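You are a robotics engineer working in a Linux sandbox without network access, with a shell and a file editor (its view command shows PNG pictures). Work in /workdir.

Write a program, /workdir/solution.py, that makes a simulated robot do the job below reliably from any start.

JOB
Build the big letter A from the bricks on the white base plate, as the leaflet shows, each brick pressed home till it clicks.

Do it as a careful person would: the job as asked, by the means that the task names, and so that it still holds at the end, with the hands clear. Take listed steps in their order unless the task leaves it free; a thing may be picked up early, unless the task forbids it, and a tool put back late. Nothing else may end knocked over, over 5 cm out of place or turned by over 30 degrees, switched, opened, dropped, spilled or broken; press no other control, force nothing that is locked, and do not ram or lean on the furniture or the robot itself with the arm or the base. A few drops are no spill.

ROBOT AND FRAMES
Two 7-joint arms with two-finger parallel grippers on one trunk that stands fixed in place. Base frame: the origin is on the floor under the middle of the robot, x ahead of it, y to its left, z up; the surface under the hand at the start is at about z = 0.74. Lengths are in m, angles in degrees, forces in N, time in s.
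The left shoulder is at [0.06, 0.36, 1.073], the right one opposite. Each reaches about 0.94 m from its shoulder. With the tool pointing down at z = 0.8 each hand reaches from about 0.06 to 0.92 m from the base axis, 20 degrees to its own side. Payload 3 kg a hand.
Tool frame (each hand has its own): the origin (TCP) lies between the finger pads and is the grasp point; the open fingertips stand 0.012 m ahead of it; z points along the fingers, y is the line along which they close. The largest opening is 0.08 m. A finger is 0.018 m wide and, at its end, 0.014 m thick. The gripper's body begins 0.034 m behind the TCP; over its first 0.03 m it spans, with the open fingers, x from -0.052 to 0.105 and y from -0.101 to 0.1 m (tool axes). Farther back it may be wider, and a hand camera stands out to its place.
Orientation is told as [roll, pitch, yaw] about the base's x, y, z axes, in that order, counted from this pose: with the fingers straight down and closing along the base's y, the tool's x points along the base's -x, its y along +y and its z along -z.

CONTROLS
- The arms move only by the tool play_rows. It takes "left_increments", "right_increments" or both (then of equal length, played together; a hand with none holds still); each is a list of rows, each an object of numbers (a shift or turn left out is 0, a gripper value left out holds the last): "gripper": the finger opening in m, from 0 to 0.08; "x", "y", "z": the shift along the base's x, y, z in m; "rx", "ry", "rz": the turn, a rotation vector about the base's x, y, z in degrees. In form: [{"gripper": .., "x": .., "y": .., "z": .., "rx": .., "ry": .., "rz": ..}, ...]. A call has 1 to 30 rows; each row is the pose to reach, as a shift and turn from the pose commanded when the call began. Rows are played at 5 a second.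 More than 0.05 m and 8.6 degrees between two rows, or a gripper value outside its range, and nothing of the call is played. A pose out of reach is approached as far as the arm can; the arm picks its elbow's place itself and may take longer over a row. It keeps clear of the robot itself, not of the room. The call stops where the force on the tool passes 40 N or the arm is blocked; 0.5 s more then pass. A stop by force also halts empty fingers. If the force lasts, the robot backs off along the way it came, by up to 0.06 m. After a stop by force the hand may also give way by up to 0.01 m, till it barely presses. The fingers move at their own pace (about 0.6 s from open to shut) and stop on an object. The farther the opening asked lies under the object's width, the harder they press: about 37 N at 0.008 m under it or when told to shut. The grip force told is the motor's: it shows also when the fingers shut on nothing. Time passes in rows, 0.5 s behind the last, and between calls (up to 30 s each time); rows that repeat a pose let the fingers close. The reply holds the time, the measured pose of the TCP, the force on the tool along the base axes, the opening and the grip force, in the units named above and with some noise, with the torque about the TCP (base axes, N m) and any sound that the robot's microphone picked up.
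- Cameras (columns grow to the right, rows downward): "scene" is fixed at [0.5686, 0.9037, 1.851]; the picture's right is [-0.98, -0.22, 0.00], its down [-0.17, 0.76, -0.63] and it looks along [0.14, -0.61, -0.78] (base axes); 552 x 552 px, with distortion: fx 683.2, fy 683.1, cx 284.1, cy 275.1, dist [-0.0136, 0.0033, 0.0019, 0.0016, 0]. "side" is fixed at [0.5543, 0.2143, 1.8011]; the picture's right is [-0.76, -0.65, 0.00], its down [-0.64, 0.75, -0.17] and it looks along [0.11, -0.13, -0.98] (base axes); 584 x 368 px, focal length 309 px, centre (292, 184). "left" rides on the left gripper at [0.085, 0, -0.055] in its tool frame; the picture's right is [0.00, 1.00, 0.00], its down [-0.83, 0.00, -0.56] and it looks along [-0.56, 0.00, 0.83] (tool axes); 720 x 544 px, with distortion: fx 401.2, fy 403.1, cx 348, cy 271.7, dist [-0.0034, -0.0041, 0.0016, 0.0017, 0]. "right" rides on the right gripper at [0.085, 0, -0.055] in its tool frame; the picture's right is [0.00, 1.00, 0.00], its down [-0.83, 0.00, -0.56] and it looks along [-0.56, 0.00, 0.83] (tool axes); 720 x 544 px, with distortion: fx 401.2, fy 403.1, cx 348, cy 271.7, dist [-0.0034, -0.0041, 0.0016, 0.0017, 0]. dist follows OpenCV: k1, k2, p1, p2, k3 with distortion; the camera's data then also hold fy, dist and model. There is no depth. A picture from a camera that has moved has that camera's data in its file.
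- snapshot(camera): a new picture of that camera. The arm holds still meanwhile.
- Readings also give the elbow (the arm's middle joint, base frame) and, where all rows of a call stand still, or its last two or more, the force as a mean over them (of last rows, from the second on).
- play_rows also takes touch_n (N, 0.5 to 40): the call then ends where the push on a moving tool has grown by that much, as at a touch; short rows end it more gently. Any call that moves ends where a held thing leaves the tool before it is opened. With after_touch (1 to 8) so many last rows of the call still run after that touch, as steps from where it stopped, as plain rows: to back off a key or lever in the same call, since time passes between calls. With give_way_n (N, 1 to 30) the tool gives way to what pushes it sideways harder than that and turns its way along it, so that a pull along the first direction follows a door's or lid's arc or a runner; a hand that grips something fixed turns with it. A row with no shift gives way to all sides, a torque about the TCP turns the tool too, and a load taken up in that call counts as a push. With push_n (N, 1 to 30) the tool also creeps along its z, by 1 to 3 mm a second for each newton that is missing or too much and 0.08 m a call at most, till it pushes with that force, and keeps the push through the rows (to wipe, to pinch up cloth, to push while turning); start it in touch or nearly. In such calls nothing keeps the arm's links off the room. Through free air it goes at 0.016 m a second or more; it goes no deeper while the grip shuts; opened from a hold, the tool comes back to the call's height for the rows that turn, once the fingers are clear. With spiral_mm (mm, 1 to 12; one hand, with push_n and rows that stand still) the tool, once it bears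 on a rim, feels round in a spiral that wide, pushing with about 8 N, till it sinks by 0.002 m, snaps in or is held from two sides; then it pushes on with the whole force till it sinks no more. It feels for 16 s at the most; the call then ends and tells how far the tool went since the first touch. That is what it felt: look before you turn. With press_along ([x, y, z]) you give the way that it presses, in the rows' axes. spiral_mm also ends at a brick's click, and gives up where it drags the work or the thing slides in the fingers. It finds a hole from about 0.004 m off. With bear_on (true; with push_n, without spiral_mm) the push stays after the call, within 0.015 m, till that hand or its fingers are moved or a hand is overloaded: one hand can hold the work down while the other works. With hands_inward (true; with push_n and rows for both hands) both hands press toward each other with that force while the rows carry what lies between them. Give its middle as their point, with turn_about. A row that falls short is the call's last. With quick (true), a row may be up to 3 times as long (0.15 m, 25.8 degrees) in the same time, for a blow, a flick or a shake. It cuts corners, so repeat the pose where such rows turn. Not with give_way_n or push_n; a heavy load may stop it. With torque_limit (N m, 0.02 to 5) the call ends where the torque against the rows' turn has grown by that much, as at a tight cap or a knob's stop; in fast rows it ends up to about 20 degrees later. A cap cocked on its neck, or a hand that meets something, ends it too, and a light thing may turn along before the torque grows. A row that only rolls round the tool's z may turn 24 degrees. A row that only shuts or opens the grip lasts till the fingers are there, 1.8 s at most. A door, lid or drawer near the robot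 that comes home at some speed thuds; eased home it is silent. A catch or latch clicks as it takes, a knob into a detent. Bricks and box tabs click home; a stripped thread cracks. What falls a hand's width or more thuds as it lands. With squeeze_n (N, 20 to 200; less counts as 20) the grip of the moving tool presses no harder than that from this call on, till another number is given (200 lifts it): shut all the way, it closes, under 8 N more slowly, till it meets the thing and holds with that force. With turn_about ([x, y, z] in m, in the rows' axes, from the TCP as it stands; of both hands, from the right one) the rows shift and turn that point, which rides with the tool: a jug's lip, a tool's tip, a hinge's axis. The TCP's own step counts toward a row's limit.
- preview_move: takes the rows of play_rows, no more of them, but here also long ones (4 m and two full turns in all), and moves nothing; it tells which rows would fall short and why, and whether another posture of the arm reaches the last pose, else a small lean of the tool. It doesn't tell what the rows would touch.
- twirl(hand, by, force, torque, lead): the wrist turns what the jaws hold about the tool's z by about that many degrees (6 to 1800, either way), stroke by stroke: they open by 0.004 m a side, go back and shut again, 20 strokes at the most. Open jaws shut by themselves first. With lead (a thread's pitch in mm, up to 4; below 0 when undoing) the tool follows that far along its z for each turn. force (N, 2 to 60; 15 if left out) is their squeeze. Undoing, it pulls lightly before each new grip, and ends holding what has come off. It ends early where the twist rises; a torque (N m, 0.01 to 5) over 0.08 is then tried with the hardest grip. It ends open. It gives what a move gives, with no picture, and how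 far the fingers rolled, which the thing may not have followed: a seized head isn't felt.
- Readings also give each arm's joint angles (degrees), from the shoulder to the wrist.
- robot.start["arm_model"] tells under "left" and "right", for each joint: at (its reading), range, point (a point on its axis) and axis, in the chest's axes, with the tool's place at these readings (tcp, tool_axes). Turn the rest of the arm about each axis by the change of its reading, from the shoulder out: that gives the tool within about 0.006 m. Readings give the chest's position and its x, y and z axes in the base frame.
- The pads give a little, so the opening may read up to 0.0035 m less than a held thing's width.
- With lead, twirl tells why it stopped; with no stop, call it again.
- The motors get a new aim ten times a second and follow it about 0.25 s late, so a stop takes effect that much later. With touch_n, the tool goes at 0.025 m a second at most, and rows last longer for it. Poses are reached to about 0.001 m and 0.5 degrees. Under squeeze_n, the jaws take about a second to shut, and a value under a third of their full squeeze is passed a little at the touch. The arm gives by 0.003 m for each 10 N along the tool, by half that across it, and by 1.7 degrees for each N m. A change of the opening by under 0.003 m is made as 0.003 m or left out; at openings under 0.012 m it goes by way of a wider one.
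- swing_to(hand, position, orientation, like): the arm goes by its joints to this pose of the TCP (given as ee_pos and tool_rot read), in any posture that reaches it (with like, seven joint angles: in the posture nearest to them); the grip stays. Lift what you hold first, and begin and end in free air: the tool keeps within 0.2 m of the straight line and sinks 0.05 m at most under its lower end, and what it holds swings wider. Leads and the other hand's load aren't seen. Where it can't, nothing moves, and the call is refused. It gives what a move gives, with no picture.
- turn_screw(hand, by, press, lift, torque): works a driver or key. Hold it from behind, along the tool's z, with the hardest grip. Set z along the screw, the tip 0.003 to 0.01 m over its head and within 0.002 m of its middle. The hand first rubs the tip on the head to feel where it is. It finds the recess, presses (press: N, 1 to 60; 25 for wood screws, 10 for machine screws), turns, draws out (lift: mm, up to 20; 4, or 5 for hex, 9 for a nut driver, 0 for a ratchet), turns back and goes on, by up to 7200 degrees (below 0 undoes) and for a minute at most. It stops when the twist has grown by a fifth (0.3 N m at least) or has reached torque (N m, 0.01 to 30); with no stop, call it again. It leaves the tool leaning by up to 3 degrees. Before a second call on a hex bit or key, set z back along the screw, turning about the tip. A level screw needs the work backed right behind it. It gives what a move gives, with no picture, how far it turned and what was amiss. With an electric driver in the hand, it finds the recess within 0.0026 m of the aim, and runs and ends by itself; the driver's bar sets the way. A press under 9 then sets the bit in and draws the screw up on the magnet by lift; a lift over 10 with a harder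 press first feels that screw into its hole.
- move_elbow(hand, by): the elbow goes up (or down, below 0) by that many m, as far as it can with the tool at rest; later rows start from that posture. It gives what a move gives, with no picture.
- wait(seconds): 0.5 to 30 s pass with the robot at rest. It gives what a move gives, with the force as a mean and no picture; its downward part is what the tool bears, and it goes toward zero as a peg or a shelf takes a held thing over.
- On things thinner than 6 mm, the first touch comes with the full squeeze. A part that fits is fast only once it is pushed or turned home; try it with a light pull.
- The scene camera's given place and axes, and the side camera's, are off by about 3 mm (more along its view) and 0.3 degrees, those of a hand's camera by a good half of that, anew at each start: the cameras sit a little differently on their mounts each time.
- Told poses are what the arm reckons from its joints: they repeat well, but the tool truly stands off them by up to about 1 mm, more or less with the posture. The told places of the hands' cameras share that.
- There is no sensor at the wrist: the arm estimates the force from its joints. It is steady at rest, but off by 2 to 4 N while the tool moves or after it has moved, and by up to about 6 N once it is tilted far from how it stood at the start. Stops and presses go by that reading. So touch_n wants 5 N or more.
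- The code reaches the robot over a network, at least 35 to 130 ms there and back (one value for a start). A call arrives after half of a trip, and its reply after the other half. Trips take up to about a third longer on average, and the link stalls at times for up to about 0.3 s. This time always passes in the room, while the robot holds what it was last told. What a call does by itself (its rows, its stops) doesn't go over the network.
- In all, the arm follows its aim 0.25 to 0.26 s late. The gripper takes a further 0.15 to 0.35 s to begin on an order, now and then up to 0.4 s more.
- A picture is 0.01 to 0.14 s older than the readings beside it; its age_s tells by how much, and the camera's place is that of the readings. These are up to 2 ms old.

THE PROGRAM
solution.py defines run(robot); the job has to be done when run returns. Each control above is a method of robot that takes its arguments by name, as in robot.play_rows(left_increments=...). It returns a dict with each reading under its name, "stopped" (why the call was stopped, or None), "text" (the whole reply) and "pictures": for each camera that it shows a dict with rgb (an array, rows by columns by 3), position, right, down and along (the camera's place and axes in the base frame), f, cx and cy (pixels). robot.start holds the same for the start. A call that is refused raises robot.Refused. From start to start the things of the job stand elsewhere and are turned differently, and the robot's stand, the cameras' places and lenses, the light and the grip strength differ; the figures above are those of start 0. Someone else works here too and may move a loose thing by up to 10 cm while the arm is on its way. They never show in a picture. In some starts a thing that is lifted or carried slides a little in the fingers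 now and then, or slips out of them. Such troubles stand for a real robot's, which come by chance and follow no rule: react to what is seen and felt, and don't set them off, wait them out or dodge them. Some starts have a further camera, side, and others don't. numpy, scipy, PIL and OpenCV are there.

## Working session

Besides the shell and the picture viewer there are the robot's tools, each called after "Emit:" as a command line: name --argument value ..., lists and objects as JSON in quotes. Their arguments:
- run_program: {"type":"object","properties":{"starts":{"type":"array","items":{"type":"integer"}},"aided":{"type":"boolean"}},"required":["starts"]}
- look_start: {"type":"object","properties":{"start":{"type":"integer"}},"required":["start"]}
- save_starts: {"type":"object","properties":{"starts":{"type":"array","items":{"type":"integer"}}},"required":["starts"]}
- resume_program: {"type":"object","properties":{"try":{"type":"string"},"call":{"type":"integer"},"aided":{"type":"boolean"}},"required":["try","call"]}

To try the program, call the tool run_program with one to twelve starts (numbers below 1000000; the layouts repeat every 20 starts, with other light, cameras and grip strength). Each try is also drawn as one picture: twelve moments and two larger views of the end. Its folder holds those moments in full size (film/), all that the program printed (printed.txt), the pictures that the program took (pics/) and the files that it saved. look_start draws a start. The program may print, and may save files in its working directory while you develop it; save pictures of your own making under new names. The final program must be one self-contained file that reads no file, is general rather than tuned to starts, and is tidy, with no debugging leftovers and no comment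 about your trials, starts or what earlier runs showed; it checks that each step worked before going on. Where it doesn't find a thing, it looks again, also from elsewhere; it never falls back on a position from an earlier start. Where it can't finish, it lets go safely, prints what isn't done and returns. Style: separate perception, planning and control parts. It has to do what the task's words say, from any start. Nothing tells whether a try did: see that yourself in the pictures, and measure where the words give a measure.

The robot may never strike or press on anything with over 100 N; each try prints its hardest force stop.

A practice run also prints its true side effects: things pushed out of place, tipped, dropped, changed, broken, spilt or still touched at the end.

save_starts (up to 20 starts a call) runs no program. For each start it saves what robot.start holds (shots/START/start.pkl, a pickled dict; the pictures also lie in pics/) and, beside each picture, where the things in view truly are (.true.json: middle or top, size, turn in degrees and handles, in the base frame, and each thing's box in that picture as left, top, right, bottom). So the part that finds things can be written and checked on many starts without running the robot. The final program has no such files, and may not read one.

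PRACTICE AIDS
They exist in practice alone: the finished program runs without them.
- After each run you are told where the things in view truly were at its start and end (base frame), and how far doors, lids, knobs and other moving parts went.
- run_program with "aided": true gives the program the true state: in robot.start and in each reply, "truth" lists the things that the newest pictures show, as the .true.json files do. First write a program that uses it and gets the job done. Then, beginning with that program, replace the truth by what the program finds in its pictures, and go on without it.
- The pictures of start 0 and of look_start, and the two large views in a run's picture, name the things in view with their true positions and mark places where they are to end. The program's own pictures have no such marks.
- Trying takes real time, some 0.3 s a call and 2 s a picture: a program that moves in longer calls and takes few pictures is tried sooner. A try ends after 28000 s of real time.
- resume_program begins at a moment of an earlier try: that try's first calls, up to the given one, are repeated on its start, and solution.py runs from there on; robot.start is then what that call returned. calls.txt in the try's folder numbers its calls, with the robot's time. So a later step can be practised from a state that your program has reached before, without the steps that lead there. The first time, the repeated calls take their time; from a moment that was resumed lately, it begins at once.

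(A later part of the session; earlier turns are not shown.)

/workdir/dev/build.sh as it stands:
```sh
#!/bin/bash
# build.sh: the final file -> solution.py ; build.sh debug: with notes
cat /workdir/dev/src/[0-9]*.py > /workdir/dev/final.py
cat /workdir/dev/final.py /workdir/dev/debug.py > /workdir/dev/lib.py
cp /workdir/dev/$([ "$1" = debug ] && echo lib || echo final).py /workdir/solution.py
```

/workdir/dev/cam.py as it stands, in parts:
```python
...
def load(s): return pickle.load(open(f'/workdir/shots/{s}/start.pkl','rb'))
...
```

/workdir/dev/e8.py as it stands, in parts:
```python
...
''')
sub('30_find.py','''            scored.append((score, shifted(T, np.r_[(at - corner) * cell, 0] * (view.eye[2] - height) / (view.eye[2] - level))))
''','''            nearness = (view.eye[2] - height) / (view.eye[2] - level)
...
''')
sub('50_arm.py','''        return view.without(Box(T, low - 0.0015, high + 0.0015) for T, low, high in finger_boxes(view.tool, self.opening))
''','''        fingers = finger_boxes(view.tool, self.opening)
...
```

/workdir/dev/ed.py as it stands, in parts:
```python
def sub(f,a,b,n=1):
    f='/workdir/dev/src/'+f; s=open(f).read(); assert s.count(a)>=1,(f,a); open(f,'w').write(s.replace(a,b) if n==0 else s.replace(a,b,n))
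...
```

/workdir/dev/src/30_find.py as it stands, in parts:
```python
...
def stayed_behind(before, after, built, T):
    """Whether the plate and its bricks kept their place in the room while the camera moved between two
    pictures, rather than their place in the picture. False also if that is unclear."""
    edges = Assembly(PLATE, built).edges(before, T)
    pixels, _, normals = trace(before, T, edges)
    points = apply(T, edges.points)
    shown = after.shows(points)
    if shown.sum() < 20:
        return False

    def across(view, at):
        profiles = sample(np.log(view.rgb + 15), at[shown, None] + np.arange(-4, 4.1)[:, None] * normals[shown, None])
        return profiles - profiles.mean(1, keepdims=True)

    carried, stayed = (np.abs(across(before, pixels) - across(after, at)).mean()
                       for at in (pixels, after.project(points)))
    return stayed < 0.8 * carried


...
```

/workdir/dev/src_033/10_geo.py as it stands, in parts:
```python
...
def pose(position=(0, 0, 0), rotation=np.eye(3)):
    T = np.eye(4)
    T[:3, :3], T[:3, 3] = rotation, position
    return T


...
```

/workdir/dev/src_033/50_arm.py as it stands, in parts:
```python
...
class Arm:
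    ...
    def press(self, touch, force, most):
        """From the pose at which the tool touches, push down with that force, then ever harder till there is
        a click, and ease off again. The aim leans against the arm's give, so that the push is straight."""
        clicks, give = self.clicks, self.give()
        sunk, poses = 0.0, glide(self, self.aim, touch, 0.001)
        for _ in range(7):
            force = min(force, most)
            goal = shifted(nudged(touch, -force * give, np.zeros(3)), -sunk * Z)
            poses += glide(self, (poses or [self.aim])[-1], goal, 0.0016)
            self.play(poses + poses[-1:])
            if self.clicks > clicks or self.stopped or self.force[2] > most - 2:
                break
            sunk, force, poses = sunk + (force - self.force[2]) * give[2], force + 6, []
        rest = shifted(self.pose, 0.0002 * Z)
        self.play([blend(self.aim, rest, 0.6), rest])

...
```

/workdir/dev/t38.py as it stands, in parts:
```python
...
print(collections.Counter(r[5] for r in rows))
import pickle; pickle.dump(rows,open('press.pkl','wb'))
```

```bash
cd /workdir/dev; python - <<'EOF'
import pickle,numpy as np
rows=[r for r in pickle.load(open('press.pkl','rb')) if r[2]=='top' and r[3]]
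print(len(rows),np.percentile([r[3][0][0] for r in rows],[0,25,50,75,95,100]))
from ed import *
sub('30_find.py','return stayed < 0.8 * carried','return stayed < 0.9 * carried')
sub('50_arm.py','''        a click, and ease off again. The aim leans against the arm's give, so that the push is straight."""''',
'''        a click, and ease off again. The aim leans against the arm's give, so that the push is straight.
        What stands higher than the touch is pushed no harder, as it might snap in with a blow."""''')
sub('50_arm.py','''            if self.clicks > clicks or self.stopped or self.force[2] > most - 2:
''','''            perched = self.pose[2, 3] > touch[2, 3] + 0.00045
            if self.clicks > clicks or self.stopped or perched or self.force[2] > most - 2:
''')
EOF
cat src/10_geo.py src/40_plan.py
```

```text
162 [-3.4   -2.175 -0.5   -0.125  0.     0.1  ]

# ============================================================ geometry and models

PITCH, BRICK_H, PLATE_H = 0.016, 0.0192, 0.0064
STUD_H, STUD_R, HOLE_R = 0.0042, 0.0047, 0.0028
WALL, TUBE_R = 0.0028, 0.0048
SEAM = 0.0002          # by which a body's side stands back from the stud grid
SLOPE_TOE = 0.0068     # height of a sloped brick's low end
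SLOPE_CREST = -0.0004  # where along its length it begins to fall
TABLE_Z = 0.74
X, Y, Z = np.eye(3)


def pose(position=(0, 0, 0), rotation=np.eye(3)):
    T = np.eye(4)
    T[:3, :3], T[:3, 3] = rotation, position
    return T


def turn(axis, angle):
    return Rotation.from_rotvec(np.asarray(axis, float) * angle, degrees=True).as_matrix()


def flat_pose(x, y, z, yaw):
    return pose((x, y, z), turn(Z, yaw))


def shifted(T, shift):
    return pose(T[:3, 3] + shift, T[:3, :3])


def nudged(T, change, pivot):
    """T shifted and turned (degrees) about a point of its own, in the base's axes."""
    R = turn(change[3:], 1.0)
    point = apply(T, pivot)
    return pose(point + change[:3] + R @ (T[:3, 3] - point), R @ T[:3, :3])


def blend(A, B, share):
    """The pose that lies that share of the way from A to B."""
    return nudged(A, share * change_between(A, B), np.zeros(3))


def change_between(A, B):
    return np.r_[B[:3, 3] - A[:3, 3], rotvec(B[:3, :3] @ A[:3, :3].T)]


def inverse(T):
    return pose(-T[:3, :3].T @ T[:3, 3], T[:3, :3].T)


def apply(T, points):
    return np.asarray(points, float) @ T[:3, :3].T + T[:3, 3]


def rotvec(R):
    return Rotation.from_matrix(R).as_rotvec(degrees=True)


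def distance(A, B):
    return np.linalg.norm(A[:3, 3] - B[:3, 3])


def angle_between(A, B):
    return np.degrees(np.arccos(np.clip((np.trace(A[:3, :3].T @ B[:3, :3]) - 1) / 2, -1, 1)))


def heading(v):
    return np.degrees(np.arctan2(v[1], v[0]))


def wrap(angle):
    return (angle + 180) % 360 - 180


def unit(v):
    return v / np.linalg.norm(v, axis=-1, keepdims=True)


def tilt_of(T):
    return np.degrees(np.arccos(np.clip(T[2, 2], -1, 1)))


def swing(a, b):
    """The shortest turn that takes the direction a to the direction b."""
    return Rotation.align_vectors([b], [a])[0].as_matrix()


def grid(*axes):
    return np.array(list(itertools.product(*axes)), float)


def raster(low, high, cell, z):
    """Points at height z as rows (along y) and columns (along x)."""
    xs, ys = np.meshgrid(np.arange(low[0], high[0], cell), np.arange(low[1], high[1], cell))
    return np.stack([xs, ys, np.full_like(xs, z)], -1)


Box = namedtuple("Box", "pose low high")


def corners_of(box):
    return apply(box.pose, grid(*zip(box.low, box.high)))


def points_in(box, spacing):
    """A lattice that fills a box out to its corners."""
    return apply(box.pose, grid(*(np.linspace(a, b, 2 + int((b - a) / spacing)) for a, b in zip(box.low, box.high))))


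OUTLINE, CREASE, HOLE = range(3)    # kinds of edges; a HOLE has its darker side on the left


class Shape:
    """A brick or the plate: a prism with studs. Its origin is the middle of its underside,
    x runs along its length; a sloped brick has its studs at -x and falls towards +x."""

    def __init__(self, name, columns, rows, height, sloped=False):
        a, b = columns * PITCH / 2 - SEAM, rows * PITCH / 2 - SEAM
        self.name, self.sloped = name, sloped
        self.low, self.high = np.array([-a, -b, 0.0]), np.array([a, b, height])
        self.centre = (self.low + self.high) / 2
        top = [(a, SLOPE_TOE), (SLOPE_CREST, height)] if sloped else [(a, height)]
        profile = np.array([(-a, 0.0), (a, 0.0), *top, (-a, height)])
        xs, ys = ((np.arange(n) - (n - 1) / 2) * PITCH for n in (columns, rows))
        self.studs = grid(xs[:1] if sloped else xs, ys, [height + STUD_H])
        self.tubes = grid(xs[1:] - PITCH / 2, [0], [0])
        self.blocks = [(self.low, np.array([x, b, z])) for x, z in np.linspace(top[0], top[-1], 5 if sloped else 1)]
        self.inside = np.vstack([grid(*map(np.arange, low + 0.002, high, [0.004] * 3)) for low, high in self.blocks])
        self.edges = []     # two ends, and the normals of the two faces that meet there
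        sides = unit(np.roll(profile, -1, 0) - profile)
        normals = np.c_[sides[:, 1], 0 * sides[:, 0], -sides[:, 0]]
        for i, (x, z) in enumerate(profile):
            x2, z2 = profile[(i + 1) % len(profile)]
            self.edges.append(np.array([(x, -b, z), (x, b, z), normals[i - 1], normals[i]]))
            self.edges += [np.array([(x, s * b, z), (x2, s * b, z2), normals[i], s * Y]) for s in (-1, 1)]
        ring = np.array([turn(Z, angle) @ X for angle in range(0, 360, 45)])
        points = np.vstack([[(x, y, z) for x, z in profile for y in (-b, b)],
                            (self.studs[:, None] + STUD_R * ring).reshape(-1, 3)])
        self.hull = points[ConvexHull(points).vertices]
        self.bases = [-Z, Y, -Y, -X, normals[2]] if sloped else [-Z, Z, Y, X]   # the faces it can lie on
        self.turns = [np.eye(4)] if sloped else [np.eye(4), flat_pose(0, 0, 0, 180)]   # these leave it the same

    def box(self, T):
        return Box(T, self.low, self.high + STUD_H * Z)

    def resting(self, rotation, point):
        """The pose with that rotation, its middle above the point and its lowest corner level with it."""
        middle, lowest = rotation @ self.centre, (self.hull @ rotation[2]).min()
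        return pose(point - np.array([middle[0], middle[1], lowest]), rotation)


PLATE = Shape("base plate", 14, 6, PLATE_H)
SHORT, MIDDLE, LONG = (Shape(f"2x{n}", n, 2, BRICK_H) for n in (3, 6, 10))
SLOPE = Shape("sloped 2x2", 2, 2, BRICK_H, sloped=True)

TRAY = np.array([0.139, 0.134, 0.015])     # half its length, half its width, and the height of its rim
TRAY_WALL, TRAY_FLOOR = 0.007, 0.005
LEAFLET = np.array([0.1485, 0.21, 0.0])    # half its height and half its width
LEAFLET_STAND = pose(rotation=turn(Y, -60)) @ pose(LEAFLET[0] * X)     # its middle, from that of its lower edge


def rim_boxes(tray):
    a, b, _ = TRAY
    return [Box(tray @ half, np.array(low), TRAY) for half in SHORT.turns
            for low in ((a - TRAY_WALL, -b, 0), (-a, b - TRAY_WALL, 0))]


Kind = namedtuple("Kind", "colour shape")


class Brick:
    """A brick of some kind with its pose."""

    def __init__(self, kind, T):
        self.kind, self.shape, self.pose = kind, kind.shape, T
        self.name = f"{kind.colour} {kind.shape.name} brick"
        self.box, self.middle, self.hull = self.shape.box(T), apply(T, self.shape.centre), apply(T, self.shape.hull)
        self.foot, self.top = self.hull[:, 2].min(), self.hull[:, 2].max()

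    def carried(self, T):
        return Brick(self.kind, T @ self.pose)


# The leaflet's layers from the plate up: colour, shape, and the bricks' middles in studs from the plate's middle.
LAYERS = [("blue", SHORT, (-4.5, 4.5)), ("orange", SHORT, (-4.5, 4.5)), ("red", SHORT, (-3.5, 3.5)),
          ("green", SHORT, (-3.5, 3.5)), ("yellow", LONG, (0,)), ("blue", SHORT, (-2.5, 2.5)),
          ("orange", SHORT, (-2.5, 2.5)), ("pink", MIDDLE, (0,)), ("pink", SLOPE, (-1, 1))]
LETTER = [Brick(Kind(colour, shape), flat_pose(x * PITCH, 0, PLATE_H + level * BRICK_H, 180 * (x < 0)))
          for level, (colour, shape, xs) in enumerate(LAYERS) for x in xs]
KINDS = list(dict.fromkeys(brick.kind for brick in LETTER))


def supports(slot):
    """The studs that enter a brick of the letter, in its own frame: one array for each thing it stands on."""
    groups = [apply(inverse(slot.pose), studs)
              for studs in [PLATE.studs] + [apply(brick.pose, brick.shape.studs) for brick in LETTER]]
    groups = [studs[np.all((studs > slot.shape.low) & (studs < slot.shape.high), 1)] for studs in groups]
    return [studs for studs in groups if len(studs)]


DOWN = np.diag([-1.0, 1.0, -1.0])      # the tool's axes with the fingers straight down
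CAMERA_MOUNT = pose((0.085, 0, -0.055), turn(Z, 90) @ turn(X, -34.2))
FINGERTIP, WIDE_OPEN = 0.0124, 0.08


def finger_boxes(tool, opening):
    """The two fingertips and the two shanks."""
    h = opening / 2
    return [Box(tool @ side, np.array(low), np.array(high))
            for low, high in (((-0.009, h, -0.012), (0.009, h + 0.0145, FINGERTIP)),
                              ((-0.011, h + 0.004, -0.036), (0.011, h + 0.027, -0.012)))
            for side in SHORT.turns]


def under_fingertips(tool, opening):
    """Boxes for what the outer parts of the fingertips would rest on."""
    return [Box(tool @ side, np.array((-0.009, opening / 2 + 0.011, FINGERTIP)),
                np.array((0.009, opening / 2 + 0.02, FINGERTIP + 0.02))) for side in SHORT.turns]


def hand_boxes(tool, opening):
    """The fingers, the gripper's body, the box on its back, the camera and the wrist."""
    return finger_boxes(tool, opening) + [Box(tool, np.array(low), np.array(high)) for low, high in (
        ((-0.028, -0.101, -0.11), (0.028, 0.101, -0.034)), ((-0.052, -0.035, -0.10), (0, 0.035, -0.0455)),
        ((0, -0.03, -0.10), (0.105, 0.03, -0.056)), ((-0.05, -0.05, -0.26), (0.05, 0.05, -0.11)))]



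# ============================================================ planning

ARM_LENGTH = 0.708                      # from shoulder to wrist, with the elbow still a little bent
WRIST_BEHIND, WRIST_ASIDE = 0.207, 0.088
MOST_ROLL, MOST_TILT = 150, 56          # of the tool: from its last joint's middle, and from straight down
MOST_ACROSS = 0.27                      # how far a hand goes into the other one's half of the table
MOST_DESCENT = 0.016                    # in one row
LOOK_HEIGHT = 0.08                      # how far before a brick the hand stops for a look
GRIP_HEIGHT = 0.018                     # of the TCP over an upright brick's underside

Grasp = namedtuple("Grasp", "hold width cost")      # hold: the tool's pose in the brick's frame


class Plan(namedtuple("Plan", "cost arm brick grasp pick opening goal final")):
    """How to take a brick to a goal pose. pick: the tool's pose as it takes it; final: the goal is in the letter."""

    def resembles(self, other, shift, angle):
        return (self.arm is other.arm and distance(self.pick, other.pick) < shift
                and angle_between(self.pick, other.pick) < angle)


class Solids:
    """A set of boxes, packed for telling distances."""

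    def __init__(self, boxes):
        self.middles = np.array([apply(T, (low + high) / 2) for T, low, high in boxes]).reshape(-1, 3)
        self.halves = np.array([(high - low) / 2 for _, low, high in boxes]).reshape(-1, 3)
        self.axes = np.array([T[:3, :3].T for T, _, _ in boxes]).reshape(-1, 3, 3)
        self.corners = np.array([corners_of(box) for box in boxes]).reshape(-1, 3)
        self.radii = np.linalg.norm(self.halves, axis=1)

    def gaps(self, others, T=np.eye(4), most=0.03):
        """How far each box, moved by T, is from the others (by separating axes); below 0 where they overlap."""
        between = others.middles - apply(T, self.middles)[:, None]
        i, j = np.nonzero(np.linalg.norm(between, axis=-1) - self.radii[:, None] - others.radii < most)
        own, theirs = self.axes[i] @ T[:3, :3].T, others.axes[j]
        crossed = np.cross(own[:, :, None], theirs[:, None]).reshape(-1, 9, 3)
        axes = np.concatenate([own, theirs, unit(crossed + 1e-9 * Z)], 1)
        extents = sum(np.sum(np.abs(axes @ sides.transpose(0, 2, 1)) * halves[:, None], -1)
                      for sides, halves in ((own, self.halves[i]), (theirs, others.halves[j])))
        gaps = np.full(len(self.radii), most)
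        np.minimum.at(gaps, i, (np.abs(np.sum(axes * between[i, j][:, None], -1)) - extents).max(1))
        return gaps


def gap(box, others):
    return Solids([box]).gaps(Solids(others))[0]


@functools.cache
def hand(opening):
    return Solids(hand_boxes(np.eye(4), opening))


def strain(arm, tools):
    """A cost for each of an array of tool poses: 0 where the arm is at ease, infinite where it can't get there."""
    z = tools[:, :3, 2]
    back = arm.shoulder - (tools[:, :3, 3] - WRIST_BEHIND * z)
    aside = unit(back - np.sum(back * z, 1, keepdims=True) * z)
    stretch = np.linalg.norm(back - WRIST_ASIDE * aside, axis=1)
    roll = np.degrees(np.arctan2(np.sum(aside * tools[:, :3, 1], 1), np.sum(aside * tools[:, :3, 0], 1)))
    roll = np.abs(wrap(roll - arm.middle_roll))
    tilt = np.degrees(np.arccos(np.clip(-z[:, 2], -1, 1)))
    across = -arm.outward * tools[:, 1, 3]
    cost = (np.maximum(stretch - 0.675, 0) / 0.01 + np.maximum(roll - 100, 0) / 30 + tilt / 12
            + np.maximum(across - 0.08, 0) / 0.04)
    possible = (stretch < ARM_LENGTH) & (roll < MOST_ROLL) & (tilt < MOST_TILT) & (across < MOST_ACROSS)
    return np.where(possible, cost, np.inf)


@functools.cache
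def grasps_of(shape, for_building):
    """The ways to hold a brick between two opposite faces. For building it is held high, from above,
    and near its middle."""
    a, b, _ = shape.high
    middle = -0.005 * shape.sloped
    along = [middle, -0.002] if shape.sloped else [0, -0.004, 0.004, -0.008, 0.008, -0.013, 0.013]
    across, heights = [0, -0.005, 0.005], [GRIP_HEIGHT]
    angles = [0, -10, 10, -20, 20, -28, 28]
    if not for_building:
        along = [middle, -0.010, 0.002] if shape.sloped else [0, -0.008, 0.008, 0.008 - a, a - 0.008]
        heights, angles = [GRIP_HEIGHT, 0.0115, 0.0055], [base + step for base in range(0, 360, 90)
                                                           for step in (0, -18, 18, -36, 36, 45)]
    faces = [(np.eye(3), 2 * b, grid(along, [0], heights))]
    if shape is SHORT or (shape.sloped and not for_building):
        faces.append((turn(Z, 90), 2 * a, grid([0], across, [0.0138, 0.009, 0.004] if shape.sloped else heights)))
    if not for_building:
        thickness = BRICK_H + STUD_H
        faces.append((turn(X, 90), thickness, grid([-0.008] if shape.sloped else along, across, [thickness / 2])))
    grasps = []
    for rank, (axes, width, points) in enumerate(faces):
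        for point, angle, half in itertools.product(points, angles, SHORT.turns):
            hold = pose(point, axes @ turn(Y, angle) @ DOWN) @ half
            if for_building:    # the fingertips stay as high as straight ones, over the studs below
                hold = shifted(hold, (GRIP_HEIGHT - FINGERTIP - apply(hold, hand(width).corners[:16])[:, 2].min()) * Z)
            off_middle = 0 if for_building else min(np.hypot(point[0] - middle, point[1]), 0.02)
            if hand(width).gaps(Solids([shape.box(np.eye(4))]), hold)[4:].min() > 0.003:
                grasps.append(Grasp(hold, width, 1.5 * rank + off_middle / 0.008))
    return grasps


def opening_for(tool, width, obstacles, extras):
    """The widest of the openings (so much more than the width) at which the hand is clear, or None."""
    def clear(opening):
        gaps = hand(opening).gaps(obstacles, tool, 0.005)
        return gaps[:2].min() > 0.0005 and gaps[2:].min() > 0.003

    return next((width + extra for extra in extras if clear(width + extra)), None) if clear(width) else None


def grasp_costs(arms, brick, grasps):
    """For each arm and grasp, the cost of holding a brick as it lies; infinite if the hand would meet the floor."""
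    tools = brick.pose @ np.array([grasp.hold for grasp in grasps])
    lowest = (tools[:, 2, :3] @ hand(0.05).corners.T).min(1) + tools[:, 2, 3]
    return np.where(lowest > min(brick.foot, TABLE_Z + 0.006) + 0.001, [strain(arm, tools) for arm in arms], np.inf)


def transfers(arms, brick, goals, obstacles, press_point=None, limit=400):
    """The plans that take a brick to one of the goal poses in one grasp, the best first.
    A brick that is to be built in is best held over the middle of the studs that it goes on: the press point."""
    if not goals:
        return
    final = press_point is not None
    grasps = grasps_of(brick.shape, final)
    picks = brick.pose @ np.array([grasp.hold for grasp in grasps])
    effort = [np.linalg.norm((picks - arm.pose)[:, :3] * (0.3, 0.3, 0.3, 5), axis=(1, 2)) for arm in arms]
    taking = grasp_costs(arms, brick, grasps) + effort + [grasp.cost for grasp in grasps]
    totals = taking + np.array([grasp_costs(arms, Brick(brick.kind, goal), grasps) for goal in goals])
    if final:
        grips = np.array([apply(goal, [grasp.hold[:3, 3] for grasp in grasps]) for goal in goals])
        totals += np.linalg.norm((grips - press_point)[:, None, :, :2], axis=-1) / 0.006
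    openings, waiting = {}, []
    for flat in np.argsort(totals, axis=None)[:np.isfinite(totals).sum()]:
        g, a, i = np.unravel_index(flat, totals.shape)
        while waiting and waiting[0].cost <= totals[g, a, i]:
            yield waiting.pop(0)
        if i not in openings:
            openings[i] = opening_for(picks[i], grasps[i].width, obstacles, (0.024, 0.016, 0.010, 0.006))
        limit -= bool(openings[i])
        if limit < 0:
            break
        if openings[i] and opening_for(goals[g] @ grasps[i].hold, grasps[i].width, obstacles, [0.012]):
            tight = max(0.016 - (openings[i] - grasps[i].width), 0) / 0.003
            plan = Plan(totals[g, a, i] + tight, arms[a], brick, grasps[i], picks[i], openings[i], goals[g], final)
            bisect.insort(waiting, plan, key=lambda one: one.cost)
    yield from waiting


def lying_poses(shape, base, point, obstacles):
    """The poses, all round, in which a shape lies on that face at a point with room about it."""
    body = Solids([shape.box(np.eye(4))])
    poses = (shape.resting(turn(Z, yaw) @ swing(base, -Z), point) for yaw in range(0, 360, 20))
    return [T for T in poses if body.gaps(obstacles, T)[0] > 0.008]


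def free_spots(scene, obstacles, near, count=12):
    """Points in the trays and on the table between them that have the most room about them."""
    corners = np.vstack([corners_of(box) for tray in scene.trays for box in rim_boxes(tray)]
                        + [corners_of(PLATE.box(scene.plate))])
    outline = ConvexHull(corners[:, :2])
    points = raster(outline.min_bound, outline.max_bound, 0.015, TABLE_Z).reshape(-1, 3)
    points = points[np.max(points[:, :2] @ outline.equations[:, :2].T + outline.equations[:, 2], 1) < -0.035]
    room = Solids([Box(pose(point), np.zeros(3), 0.03 * Z) for point in points]).gaps(obstacles, most=0.08)
    spots = []
    for point in points[np.argsort(0.04 * np.linalg.norm(points - near, axis=1) - room)]:
        if len(spots) < count and all(np.linalg.norm(point - other) > 0.04 for other in spots):
            spots.append(np.r_[point[:2], scene.floor_at(point)])
    return spots


def lowest_face(brick):
    return min([-Z, Z, Y, -Y, X, -X], key=lambda face: brick.pose[2, :3] @ face)


def leavings(arm, goals, obstacles):
    """Those of the goal poses at which an arm can leave its brick as it holds it, the easiest first."""
    tools = np.array(goals).reshape(-1, 4, 4) @ inverse(arm.held.pose)
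    costs = strain(arm, tools) + [angle_between(tool, arm.pose) / 1000 for tool in tools]
    for i in np.argsort(costs)[:np.isfinite(costs).sum()]:
        tool = shifted(tools[i], 0.0022 * Z)      # the brick can go the last of its way without the fingers
        lowest = apply(tool, hand(WIDE_OPEN).corners)[:, 2].min()
        clear = hand(arm.opening + 0.012).gaps(obstacles, tool, 0.005).min() > -0.0003
        if clear and lowest > min(Brick(arm.held.kind, goals[i]).foot, TABLE_Z + TRAY_FLOOR):
            yield goals[i]


def ways_to_put_down(arm, scene):
    """Poses at which the held brick can be left for now: upright if that is possible, at last as it is held."""
    obstacles, brick = Solids(scene.obstacles()), arm.held.carried(arm.pose)
    spots = free_spots(scene, obstacles, brick.middle)
    for base, spot in itertools.product((-Z, lowest_face(brick)), spots):
        yield from itertools.islice(leavings(arm, lying_poses(brick.shape, base, spot, obstacles), obstacles), 2)
    yield from (brick.shape.resting(brick.pose[:3, :3], spot) for spot in spots)


class Planner:
    """Finds what to do next for one place in the letter."""

    def __init__(self, arms, scene, slot):
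        self.arms, self.scene, self.kind, self.goal = arms, scene, slot.kind, slot.carried(scene.plate)
        self.press_point = apply(self.goal.pose, np.vstack(supports(slot)).mean(0))

    def building(self, brick, obstacles):
        goals = [self.goal.pose @ half for half in brick.shape.turns]
        return transfers(self.arms, brick, goals, obstacles, self.press_point)

    def righting_in_place(self, brick, obstacles):
        poses = lying_poses(brick.shape, -Z, np.r_[brick.middle[:2], brick.foot], obstacles)
        return transfers(self.arms, brick, poses, obstacles)

    def laying(self, brick, base, obstacles, onward=None):
        """The plans that lay a brick on that face at a free spot from which `onward` has a plan."""
        for spot in free_spots(self.scene, obstacles, brick.middle):
            poses = lying_poses(brick.shape, base, spot, obstacles)
            if any(transfers(self.arms, brick, poses, obstacles)):
                poses = [T for T in poses if onward is None or any(onward(Brick(brick.kind, T), obstacles))]
                yield from itertools.islice(transfers(self.arms, brick, poses, obstacles), 2)

    def plans(self):
        """The most direct ways first: build a brick in; lay it upright where it can be built in from;
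        turn it part of the way; move a neighbour out of its way."""
        scene = self.scene
        on_plate = [brick for brick in scene.loose if scene.on_model(brick)]
        bricks = [brick for brick in scene.loose if brick.kind == self.kind]
        bricks = {brick: Solids(scene.obstacles(brick)) for brick in [b for b in bricks if b in on_plate] or bricks}
        yield from heapq.merge(*(self.building(*entry) for entry in bricks.items()
                                 if gap(self.goal.box, [other.box for other in on_plate if other is not entry[0]]) > 0),
                               key=lambda plan: plan.cost)
        for brick, obstacles in bricks.items():
            yield from self.laying(brick, -Z, obstacles, self.building)
        for brick, obstacles in bricks.items():
            toe = unit(X - 0.8 * Z) if brick.shape.sloped else X    # a sloped brick tips upright from there
            for base in (Y, -Y, -X, toe) if tilt_of(brick.pose) > 30 else ():
                yield from self.laying(brick, base, obstacles, self.righting_in_place)
        near = [other for other in scene.loose if other not in bricks
                and (other in on_plate or gap(other.box, [brick.box for brick in bricks]) < 0.025)]
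        for brick in near + list(bricks):
            yield from self.laying(brick, lowest_face(brick), Solids(scene.obstacles(brick)))


def straightened(tool):
    """A tool's pose with the fingers turned straight down."""
    return pose(tool[:3, 3], swing(tool[:3, 2], -Z) @ tool[:3, :3])


def poking(arm, point):
    """The tool's pose at which the shut fingertips rest on a point: turned as it is, or leaning out if it is far."""
    outwards = turn(Z, heading(point - arm.shoulder))
    tools = []
    for R in [straightened(arm.aim)[:3, :3]] + [outwards @ turn(Y, -lean) @ DOWN for lean in range(0, 29, 4)]:
        tips = hand(0.0).corners[:16] @ R.T
        tools.append(pose(point - tips[tips[:, 2] < tips[:, 2].min() + 0.002].mean(0), R))
    return tools[np.argmin(strain(arm, np.array(tools)) + np.linspace(0, 0.1, len(tools)))]


def glide(arm, start, goal, step=0.045):
    """Tool poses on the straight way from one to another, turning the way that the arm's last joint allows."""
    def yaw_of(T):
        easy = heading(T[:3, 3] - arm.shoulder) + arm.middle_roll
        return easy + wrap(heading(-straightened(T)[:, 0]) - easy)

    first, last = yaw_of(start), yaw_of(goal)
    lean = np.degrees(np.arccos(np.clip(start[:3, 2] @ goal[:3, 2], -1, 1)))
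    count = 1 + int(max(distance(start, goal) / step, (start[2, 3] - goal[2, 3]) / MOST_DESCENT,
                        np.hypot(1.3 * lean, 1.2 * (last - first)) / 8.0))
    return [pose((1 - f) * start[:3, 3] + f * goal[:3, 3],
                 swing(-Z, unit((1 - f) * start[:3, 2] + f * goal[:3, 2])) @ turn(Z, first + f * (last - first)) @ DOWN)
            for f in np.arange(1, count + 1) / count]


def route(arm, start, goal, obstacles, held=None):
    """Waypoints from one tool pose to another: up, across with the hand and its load clear of all, and down."""
    points = np.vstack([hand(WIDE_OPEN).corners] + ([held.hull] if held else []))
    filled = np.vstack([TABLE_Z * Z] + [points_in(box, 0.035) for box in obstacles])
    tall, height = filled[filled[:, 2] > TABLE_Z + 0.03], 0.0
    for T in [start] + glide(arm, start, goal, 0.02):
        placed = apply(T, points)
        below = placed[:, 2] - T[2, 3]
        radii = np.linalg.norm(placed[:, :2] - T[:2, 3], axis=1)
        near = np.linalg.norm(tall[:, None, :2] - T[:2, 3], axis=-1) < radii + 0.03
        height = max(height, TABLE_Z + 0.03 - below.min(), np.max((tall[:, 2:] - below)[near], initial=0))
    height += 0.012
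    up, over = (shifted(T, max(height - T[2, 3], 0) * Z) for T in (start, goal))
    return [T for T, end in ((up, start), (over, goal)) if distance(T, end) > 0.002] + [goal]


def sighting(arm, pick, obstacles):
    """The pose from which the open hand looks at what it goes for: drawn back along the fingers,
    less tilted than the grasp if the camera would look too flatly, and raised till it is clear."""
    tools = np.array([blend(pick, straightened(pick), share) for share in (0, 0.35, 0.7, 1)])
    tools = tools @ pose((0.02, 0, -LOOK_HEIGHT))
    flat = unit((pick - tools @ CAMERA_MOUNT)[:, :3, 3])[:, 2] > -0.6
    tool = tools[np.argmax(np.isfinite(strain(arm, tools)) & ~flat)]
    while hand(WIDE_OPEN).gaps(obstacles, tool).min() < 0.008:
        tool = shifted(tool, 0.01 * Z)
    return tool


def parking(arm):
    return pose((0.46, 0.64 * arm.outward, 1.05), turn(Z, 35 * arm.outward) @ DOWN)


def viewpoint(x, y, z=1.08, lean=20):
    return pose((x, y, z), turn(Y, lean) @ DOWN)
```

```bash
cd /workdir/dev; bash build.sh debug
```

```text
(no output)
```

Emit:
run_program --starts '[101,102,103,104,105,106,107,108,109,114]'

```text
start 101: the simulator could not run this start; take another

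start 102: the simulator could not run this start; take another

start 103: the simulator could not run this start; take another

start 104: the simulator could not run this start; take another

start 105: the simulator could not run this start; take another

start 106: the simulator could not run this start; take another

start 107: the simulator could not run this start; take another

start 108: the simulator could not run this start; take another

start 109: the simulator could not run this start; take another

start 114: the simulator could not run this start; take another
```

```bash
cd /workdir; python -c "import solution; print('loads', solution.run)"; ls -dt runs/* | head -3; df -h /workdir /tmp | cat; du -sh runs; free -g | head -2
```

```text
loads <function run at 0x7ff694b7fba0>
runs/036_start105
runs/036_start102
runs/036_start114
Filesystem      Size  Used Avail Use% Mounted on
/dev/vda        252G  6.9G   75G   9% /
/dev/vda        252G  6.9G   75G   9% /
5.3G	runs
               total        used        free      shared  buff/cache   available
Mem:               3           0           3           0           0           3
```

```bash
cd /workdir; ls -la runs/036_start105 runs/036_start101 | head -30; cat runs/036_start105/printed.txt 2>/dev/null | tail -5
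```

```text
runs/036_start101:
total 120
drwxr-xr-x   4 agent agent  4096 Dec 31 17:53 .
drwxr-xr-x 117 agent agent  4096 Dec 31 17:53 ..
drwxr-xr-x   2 agent agent  4096 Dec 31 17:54 .link
-rw-r--r--   1 agent agent  7321 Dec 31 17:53 looks.pkl
-rw-r--r--   1 agent agent   745 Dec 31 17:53 notes.txt
drwxr-xr-x   2 agent agent  4096 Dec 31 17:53 pics
-rw-r--r--   1 agent agent     0 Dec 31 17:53 printed.txt
-rw-r--r--   1 agent agent 93488 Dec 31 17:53 solution.py

runs/036_start105:
total 116
drwxr-xr-x   4 agent agent  4096 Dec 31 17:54 .
drwxr-xr-x 117 agent agent  4096 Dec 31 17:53 ..
drwxr-xr-x   2 agent agent  4096 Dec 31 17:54 .link
-rw-r--r--   1 agent agent   502 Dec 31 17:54 looks.pkl
-rw-r--r--   1 agent agent   229 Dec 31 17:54 notes.txt
drwxr-xr-x   2 agent agent  4096 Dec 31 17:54 pics
-rw-r--r--   1 agent agent     0 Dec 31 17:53 printed.txt
-rw-r--r--   1 agent agent 93488 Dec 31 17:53 solution.py
```

Emit:
run_program --starts '[111,112]'

```text
start 111: the program ran to its end; ended at 546 s after 473 calls; force stops 0; side effects: none; picture: runs/037_start111/film.png
truly, at the start (base frame, m): white base plate middle [0.661, 0.012, 0.745], turned -17.0 degrees; blue two-by-three brick middle [0.615, -0.329, 0.757], turned -93.0 degrees; blue two-by-three brick middle [0.527, -0.252, 0.757], turned -80.0 degrees; orange two-by-three brick middle [0.619, -0.411, 0.757], turned -85.0 degrees; orange two-by-three brick middle [0.527, 0.334, 0.757], turned -81.0 degrees; red two-by-three brick middle [0.531, -0.333, 0.757], turned -88.0 degrees; red two-by-three brick middle [0.611, -0.247, 0.757], turned -81.0 degrees; green two-by-three brick middle [0.646, 0.192, 0.757], turned -72.0 degrees; green two-by-three brick middle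 [0.545, 0.254, 0.757], turned -72.0 degrees; yellow two-by-ten brick middle [0.702, 0.322, 0.757], turned -78.0 degrees; blue two-by-three brick middle [0.627, 0.272, 0.757], turned -77.0 degrees; blue two-by-three brick middle [0.609, 0.352, 0.757], turned -75.0 degrees; orange two-by-three brick middle [0.703, -0.407, 0.757], turned -93.0 degrees; orange two-by-three brick middle [0.535, -0.415, 0.757], turned -86.0 degrees; pink two-by-six brick middle [0.696, -0.277, 0.757], turned -90.0 degrees; pink two-by-two sloped brick middle [0.564, 0.174, 0.757], turned -72.0 degrees
truly, at the end (base frame, m): white base plate middle [0.663, 0.009, 0.745], turned -17.0 degrees; blue two-by-three brick middle [0.594, 0.03, 0.758], turned -17.0 degrees; blue two-by-three brick middle [0.732, -0.012, 0.758], turned 163.0 degrees; orange two-by-three brick middle [0.625, 0.021, 0.873], turned -17.0 degrees; orange two-by-three brick middle [0.701, -0.003, 0.873], turned -17.0 degrees; red two-by-three brick middle [0.61, 0.026, 0.796], turned 163.0 degrees; red two-by-three brick middle [0.716, -0.008, 0.796], turned -17.0 degrees; green two-by-three brick middle [0.61, 0.026, 0.816], turned -17.0 degrees; green two-by-three brick middle [0.717, -0.007, 0.816], turned -17.0 degrees; yellow two-by-ten brick middle [0.663, 0.009, 0.835], turned -17.0 degrees; blue two-by-three brick middle [0.701, -0.003, 0.854], turned -17.0 degrees; blue two-by-three brick middle [0.625, 0.021, 0.854], turned -17.0 degrees; orange two-by-three brick middle [0.594, 0.031, 0.777], turned -17.0 degrees; orange two-by-three brick middle [0.732, -0.012, 0.777], turned 163.0 degrees; pink two-by-six brick middle [0.663, 0.009, 0.893], turned -17.0 degrees; pink two-by-two sloped brick middle [0.678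, 0.005, 0.912], turned -17.0 degrees
The letter A is built.

start 112: the program ran to its end; ended at 562 s after 474 calls; force stops 1, the hardest at 40 N; side effects: none; picture: runs/037_start112/film.png
truly, at the start (base frame, m): white base plate middle [0.57, 0.054, 0.745], turned -83.0 degrees; blue two-by-three brick middle [0.504, -0.268, 0.757], turned -28.0 degrees; blue two-by-three brick middle [0.434, -0.189, 0.757], turned -77.0 degrees; orange two-by-three brick middle [0.549, -0.359, 0.757], turned -45.0 degrees; orange two-by-three brick middle [0.465, 0.429, 0.757], turned -101.0 degrees; red two-by-three brick middle [0.443, -0.27, 0.757], turned -85.0 degrees; red two-by-three brick middle [0.517, -0.179, 0.757], turned -77.0 degrees; green two-by-three brick middle [0.528, 0.256, 0.757], turned -91.0 degrees; green two-by-three brick middle [0.455, 0.348, 0.757], turned -92.0 degrees; yellow two-by-ten brick middle [0.625, 0.359, 0.757], turned -97.0 degrees; blue two-by-three brick middle [0.511, 0.345, 0.757], turned -179.0 degrees; blue two-by-three brick middle [0.548, 0.419, 0.757], turned -95.0 degrees; orange two-by-three brick middle [0.618, -0.333, 0.757], turned -90.0 degrees; orange two-by-three brick middle [0.451, -0.352, 0.757], turned -83.0 degrees; pink two-by-six brick middle [0.604, -0.204, 0.757], turned -87.0 degrees; pink two-by-two sloped brick middle [0.445, 0.266, 0.757], turned -92.0 degrees
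truly, at the end (base frame, m): white base plate middle [0.569, 0.057, 0.745], turned -83.0 degrees; blue two-by-three brick middle [0.578, -0.015, 0.758], turned 97.0 degrees; blue two-by-three brick middle [0.565, 0.096, 0.854], turned -83.0 degrees; orange two-by-three brick middle [0.565, 0.096, 0.873], turned 97.0 degrees; orange two-by-three brick middle [0.578, -0.015, 0.777], turned -83.0 degrees; red two-by-three brick middle [0.562, 0.112, 0.796], turned -83.0 degrees; red two-by-three brick middle [0.576, 0.001, 0.796], turned -83.0 degrees; green two-by-three brick middle [0.563, 0.112, 0.816], turned -83.0 degrees; green two-by-three brick middle [0.576, 0.001, 0.816], turned -83.0 degrees; yellow two-by-ten brick middle [0.57, 0.057, 0.835], turned -83.0 degrees; blue two-by-three brick middle [0.56, 0.128, 0.758], turned 97.0 degrees; blue two-by-three brick middle [0.575, 0.017, 0.854], turned -83.0 degrees; orange two-by-three brick middle [0.575, 0.017, 0.873], turned -83.0 degrees; orange two-by-three brick middle [0.56, 0.128, 0.777], turned -83.0 degrees; pink two-by-six brick middle [0.57, 0.057, 0.893], turned -83.0 degrees; pink two-by-two sloped brick middle [0.572, 0.041, 0.912], turned -83.0 degrees
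The letter A is built.
```

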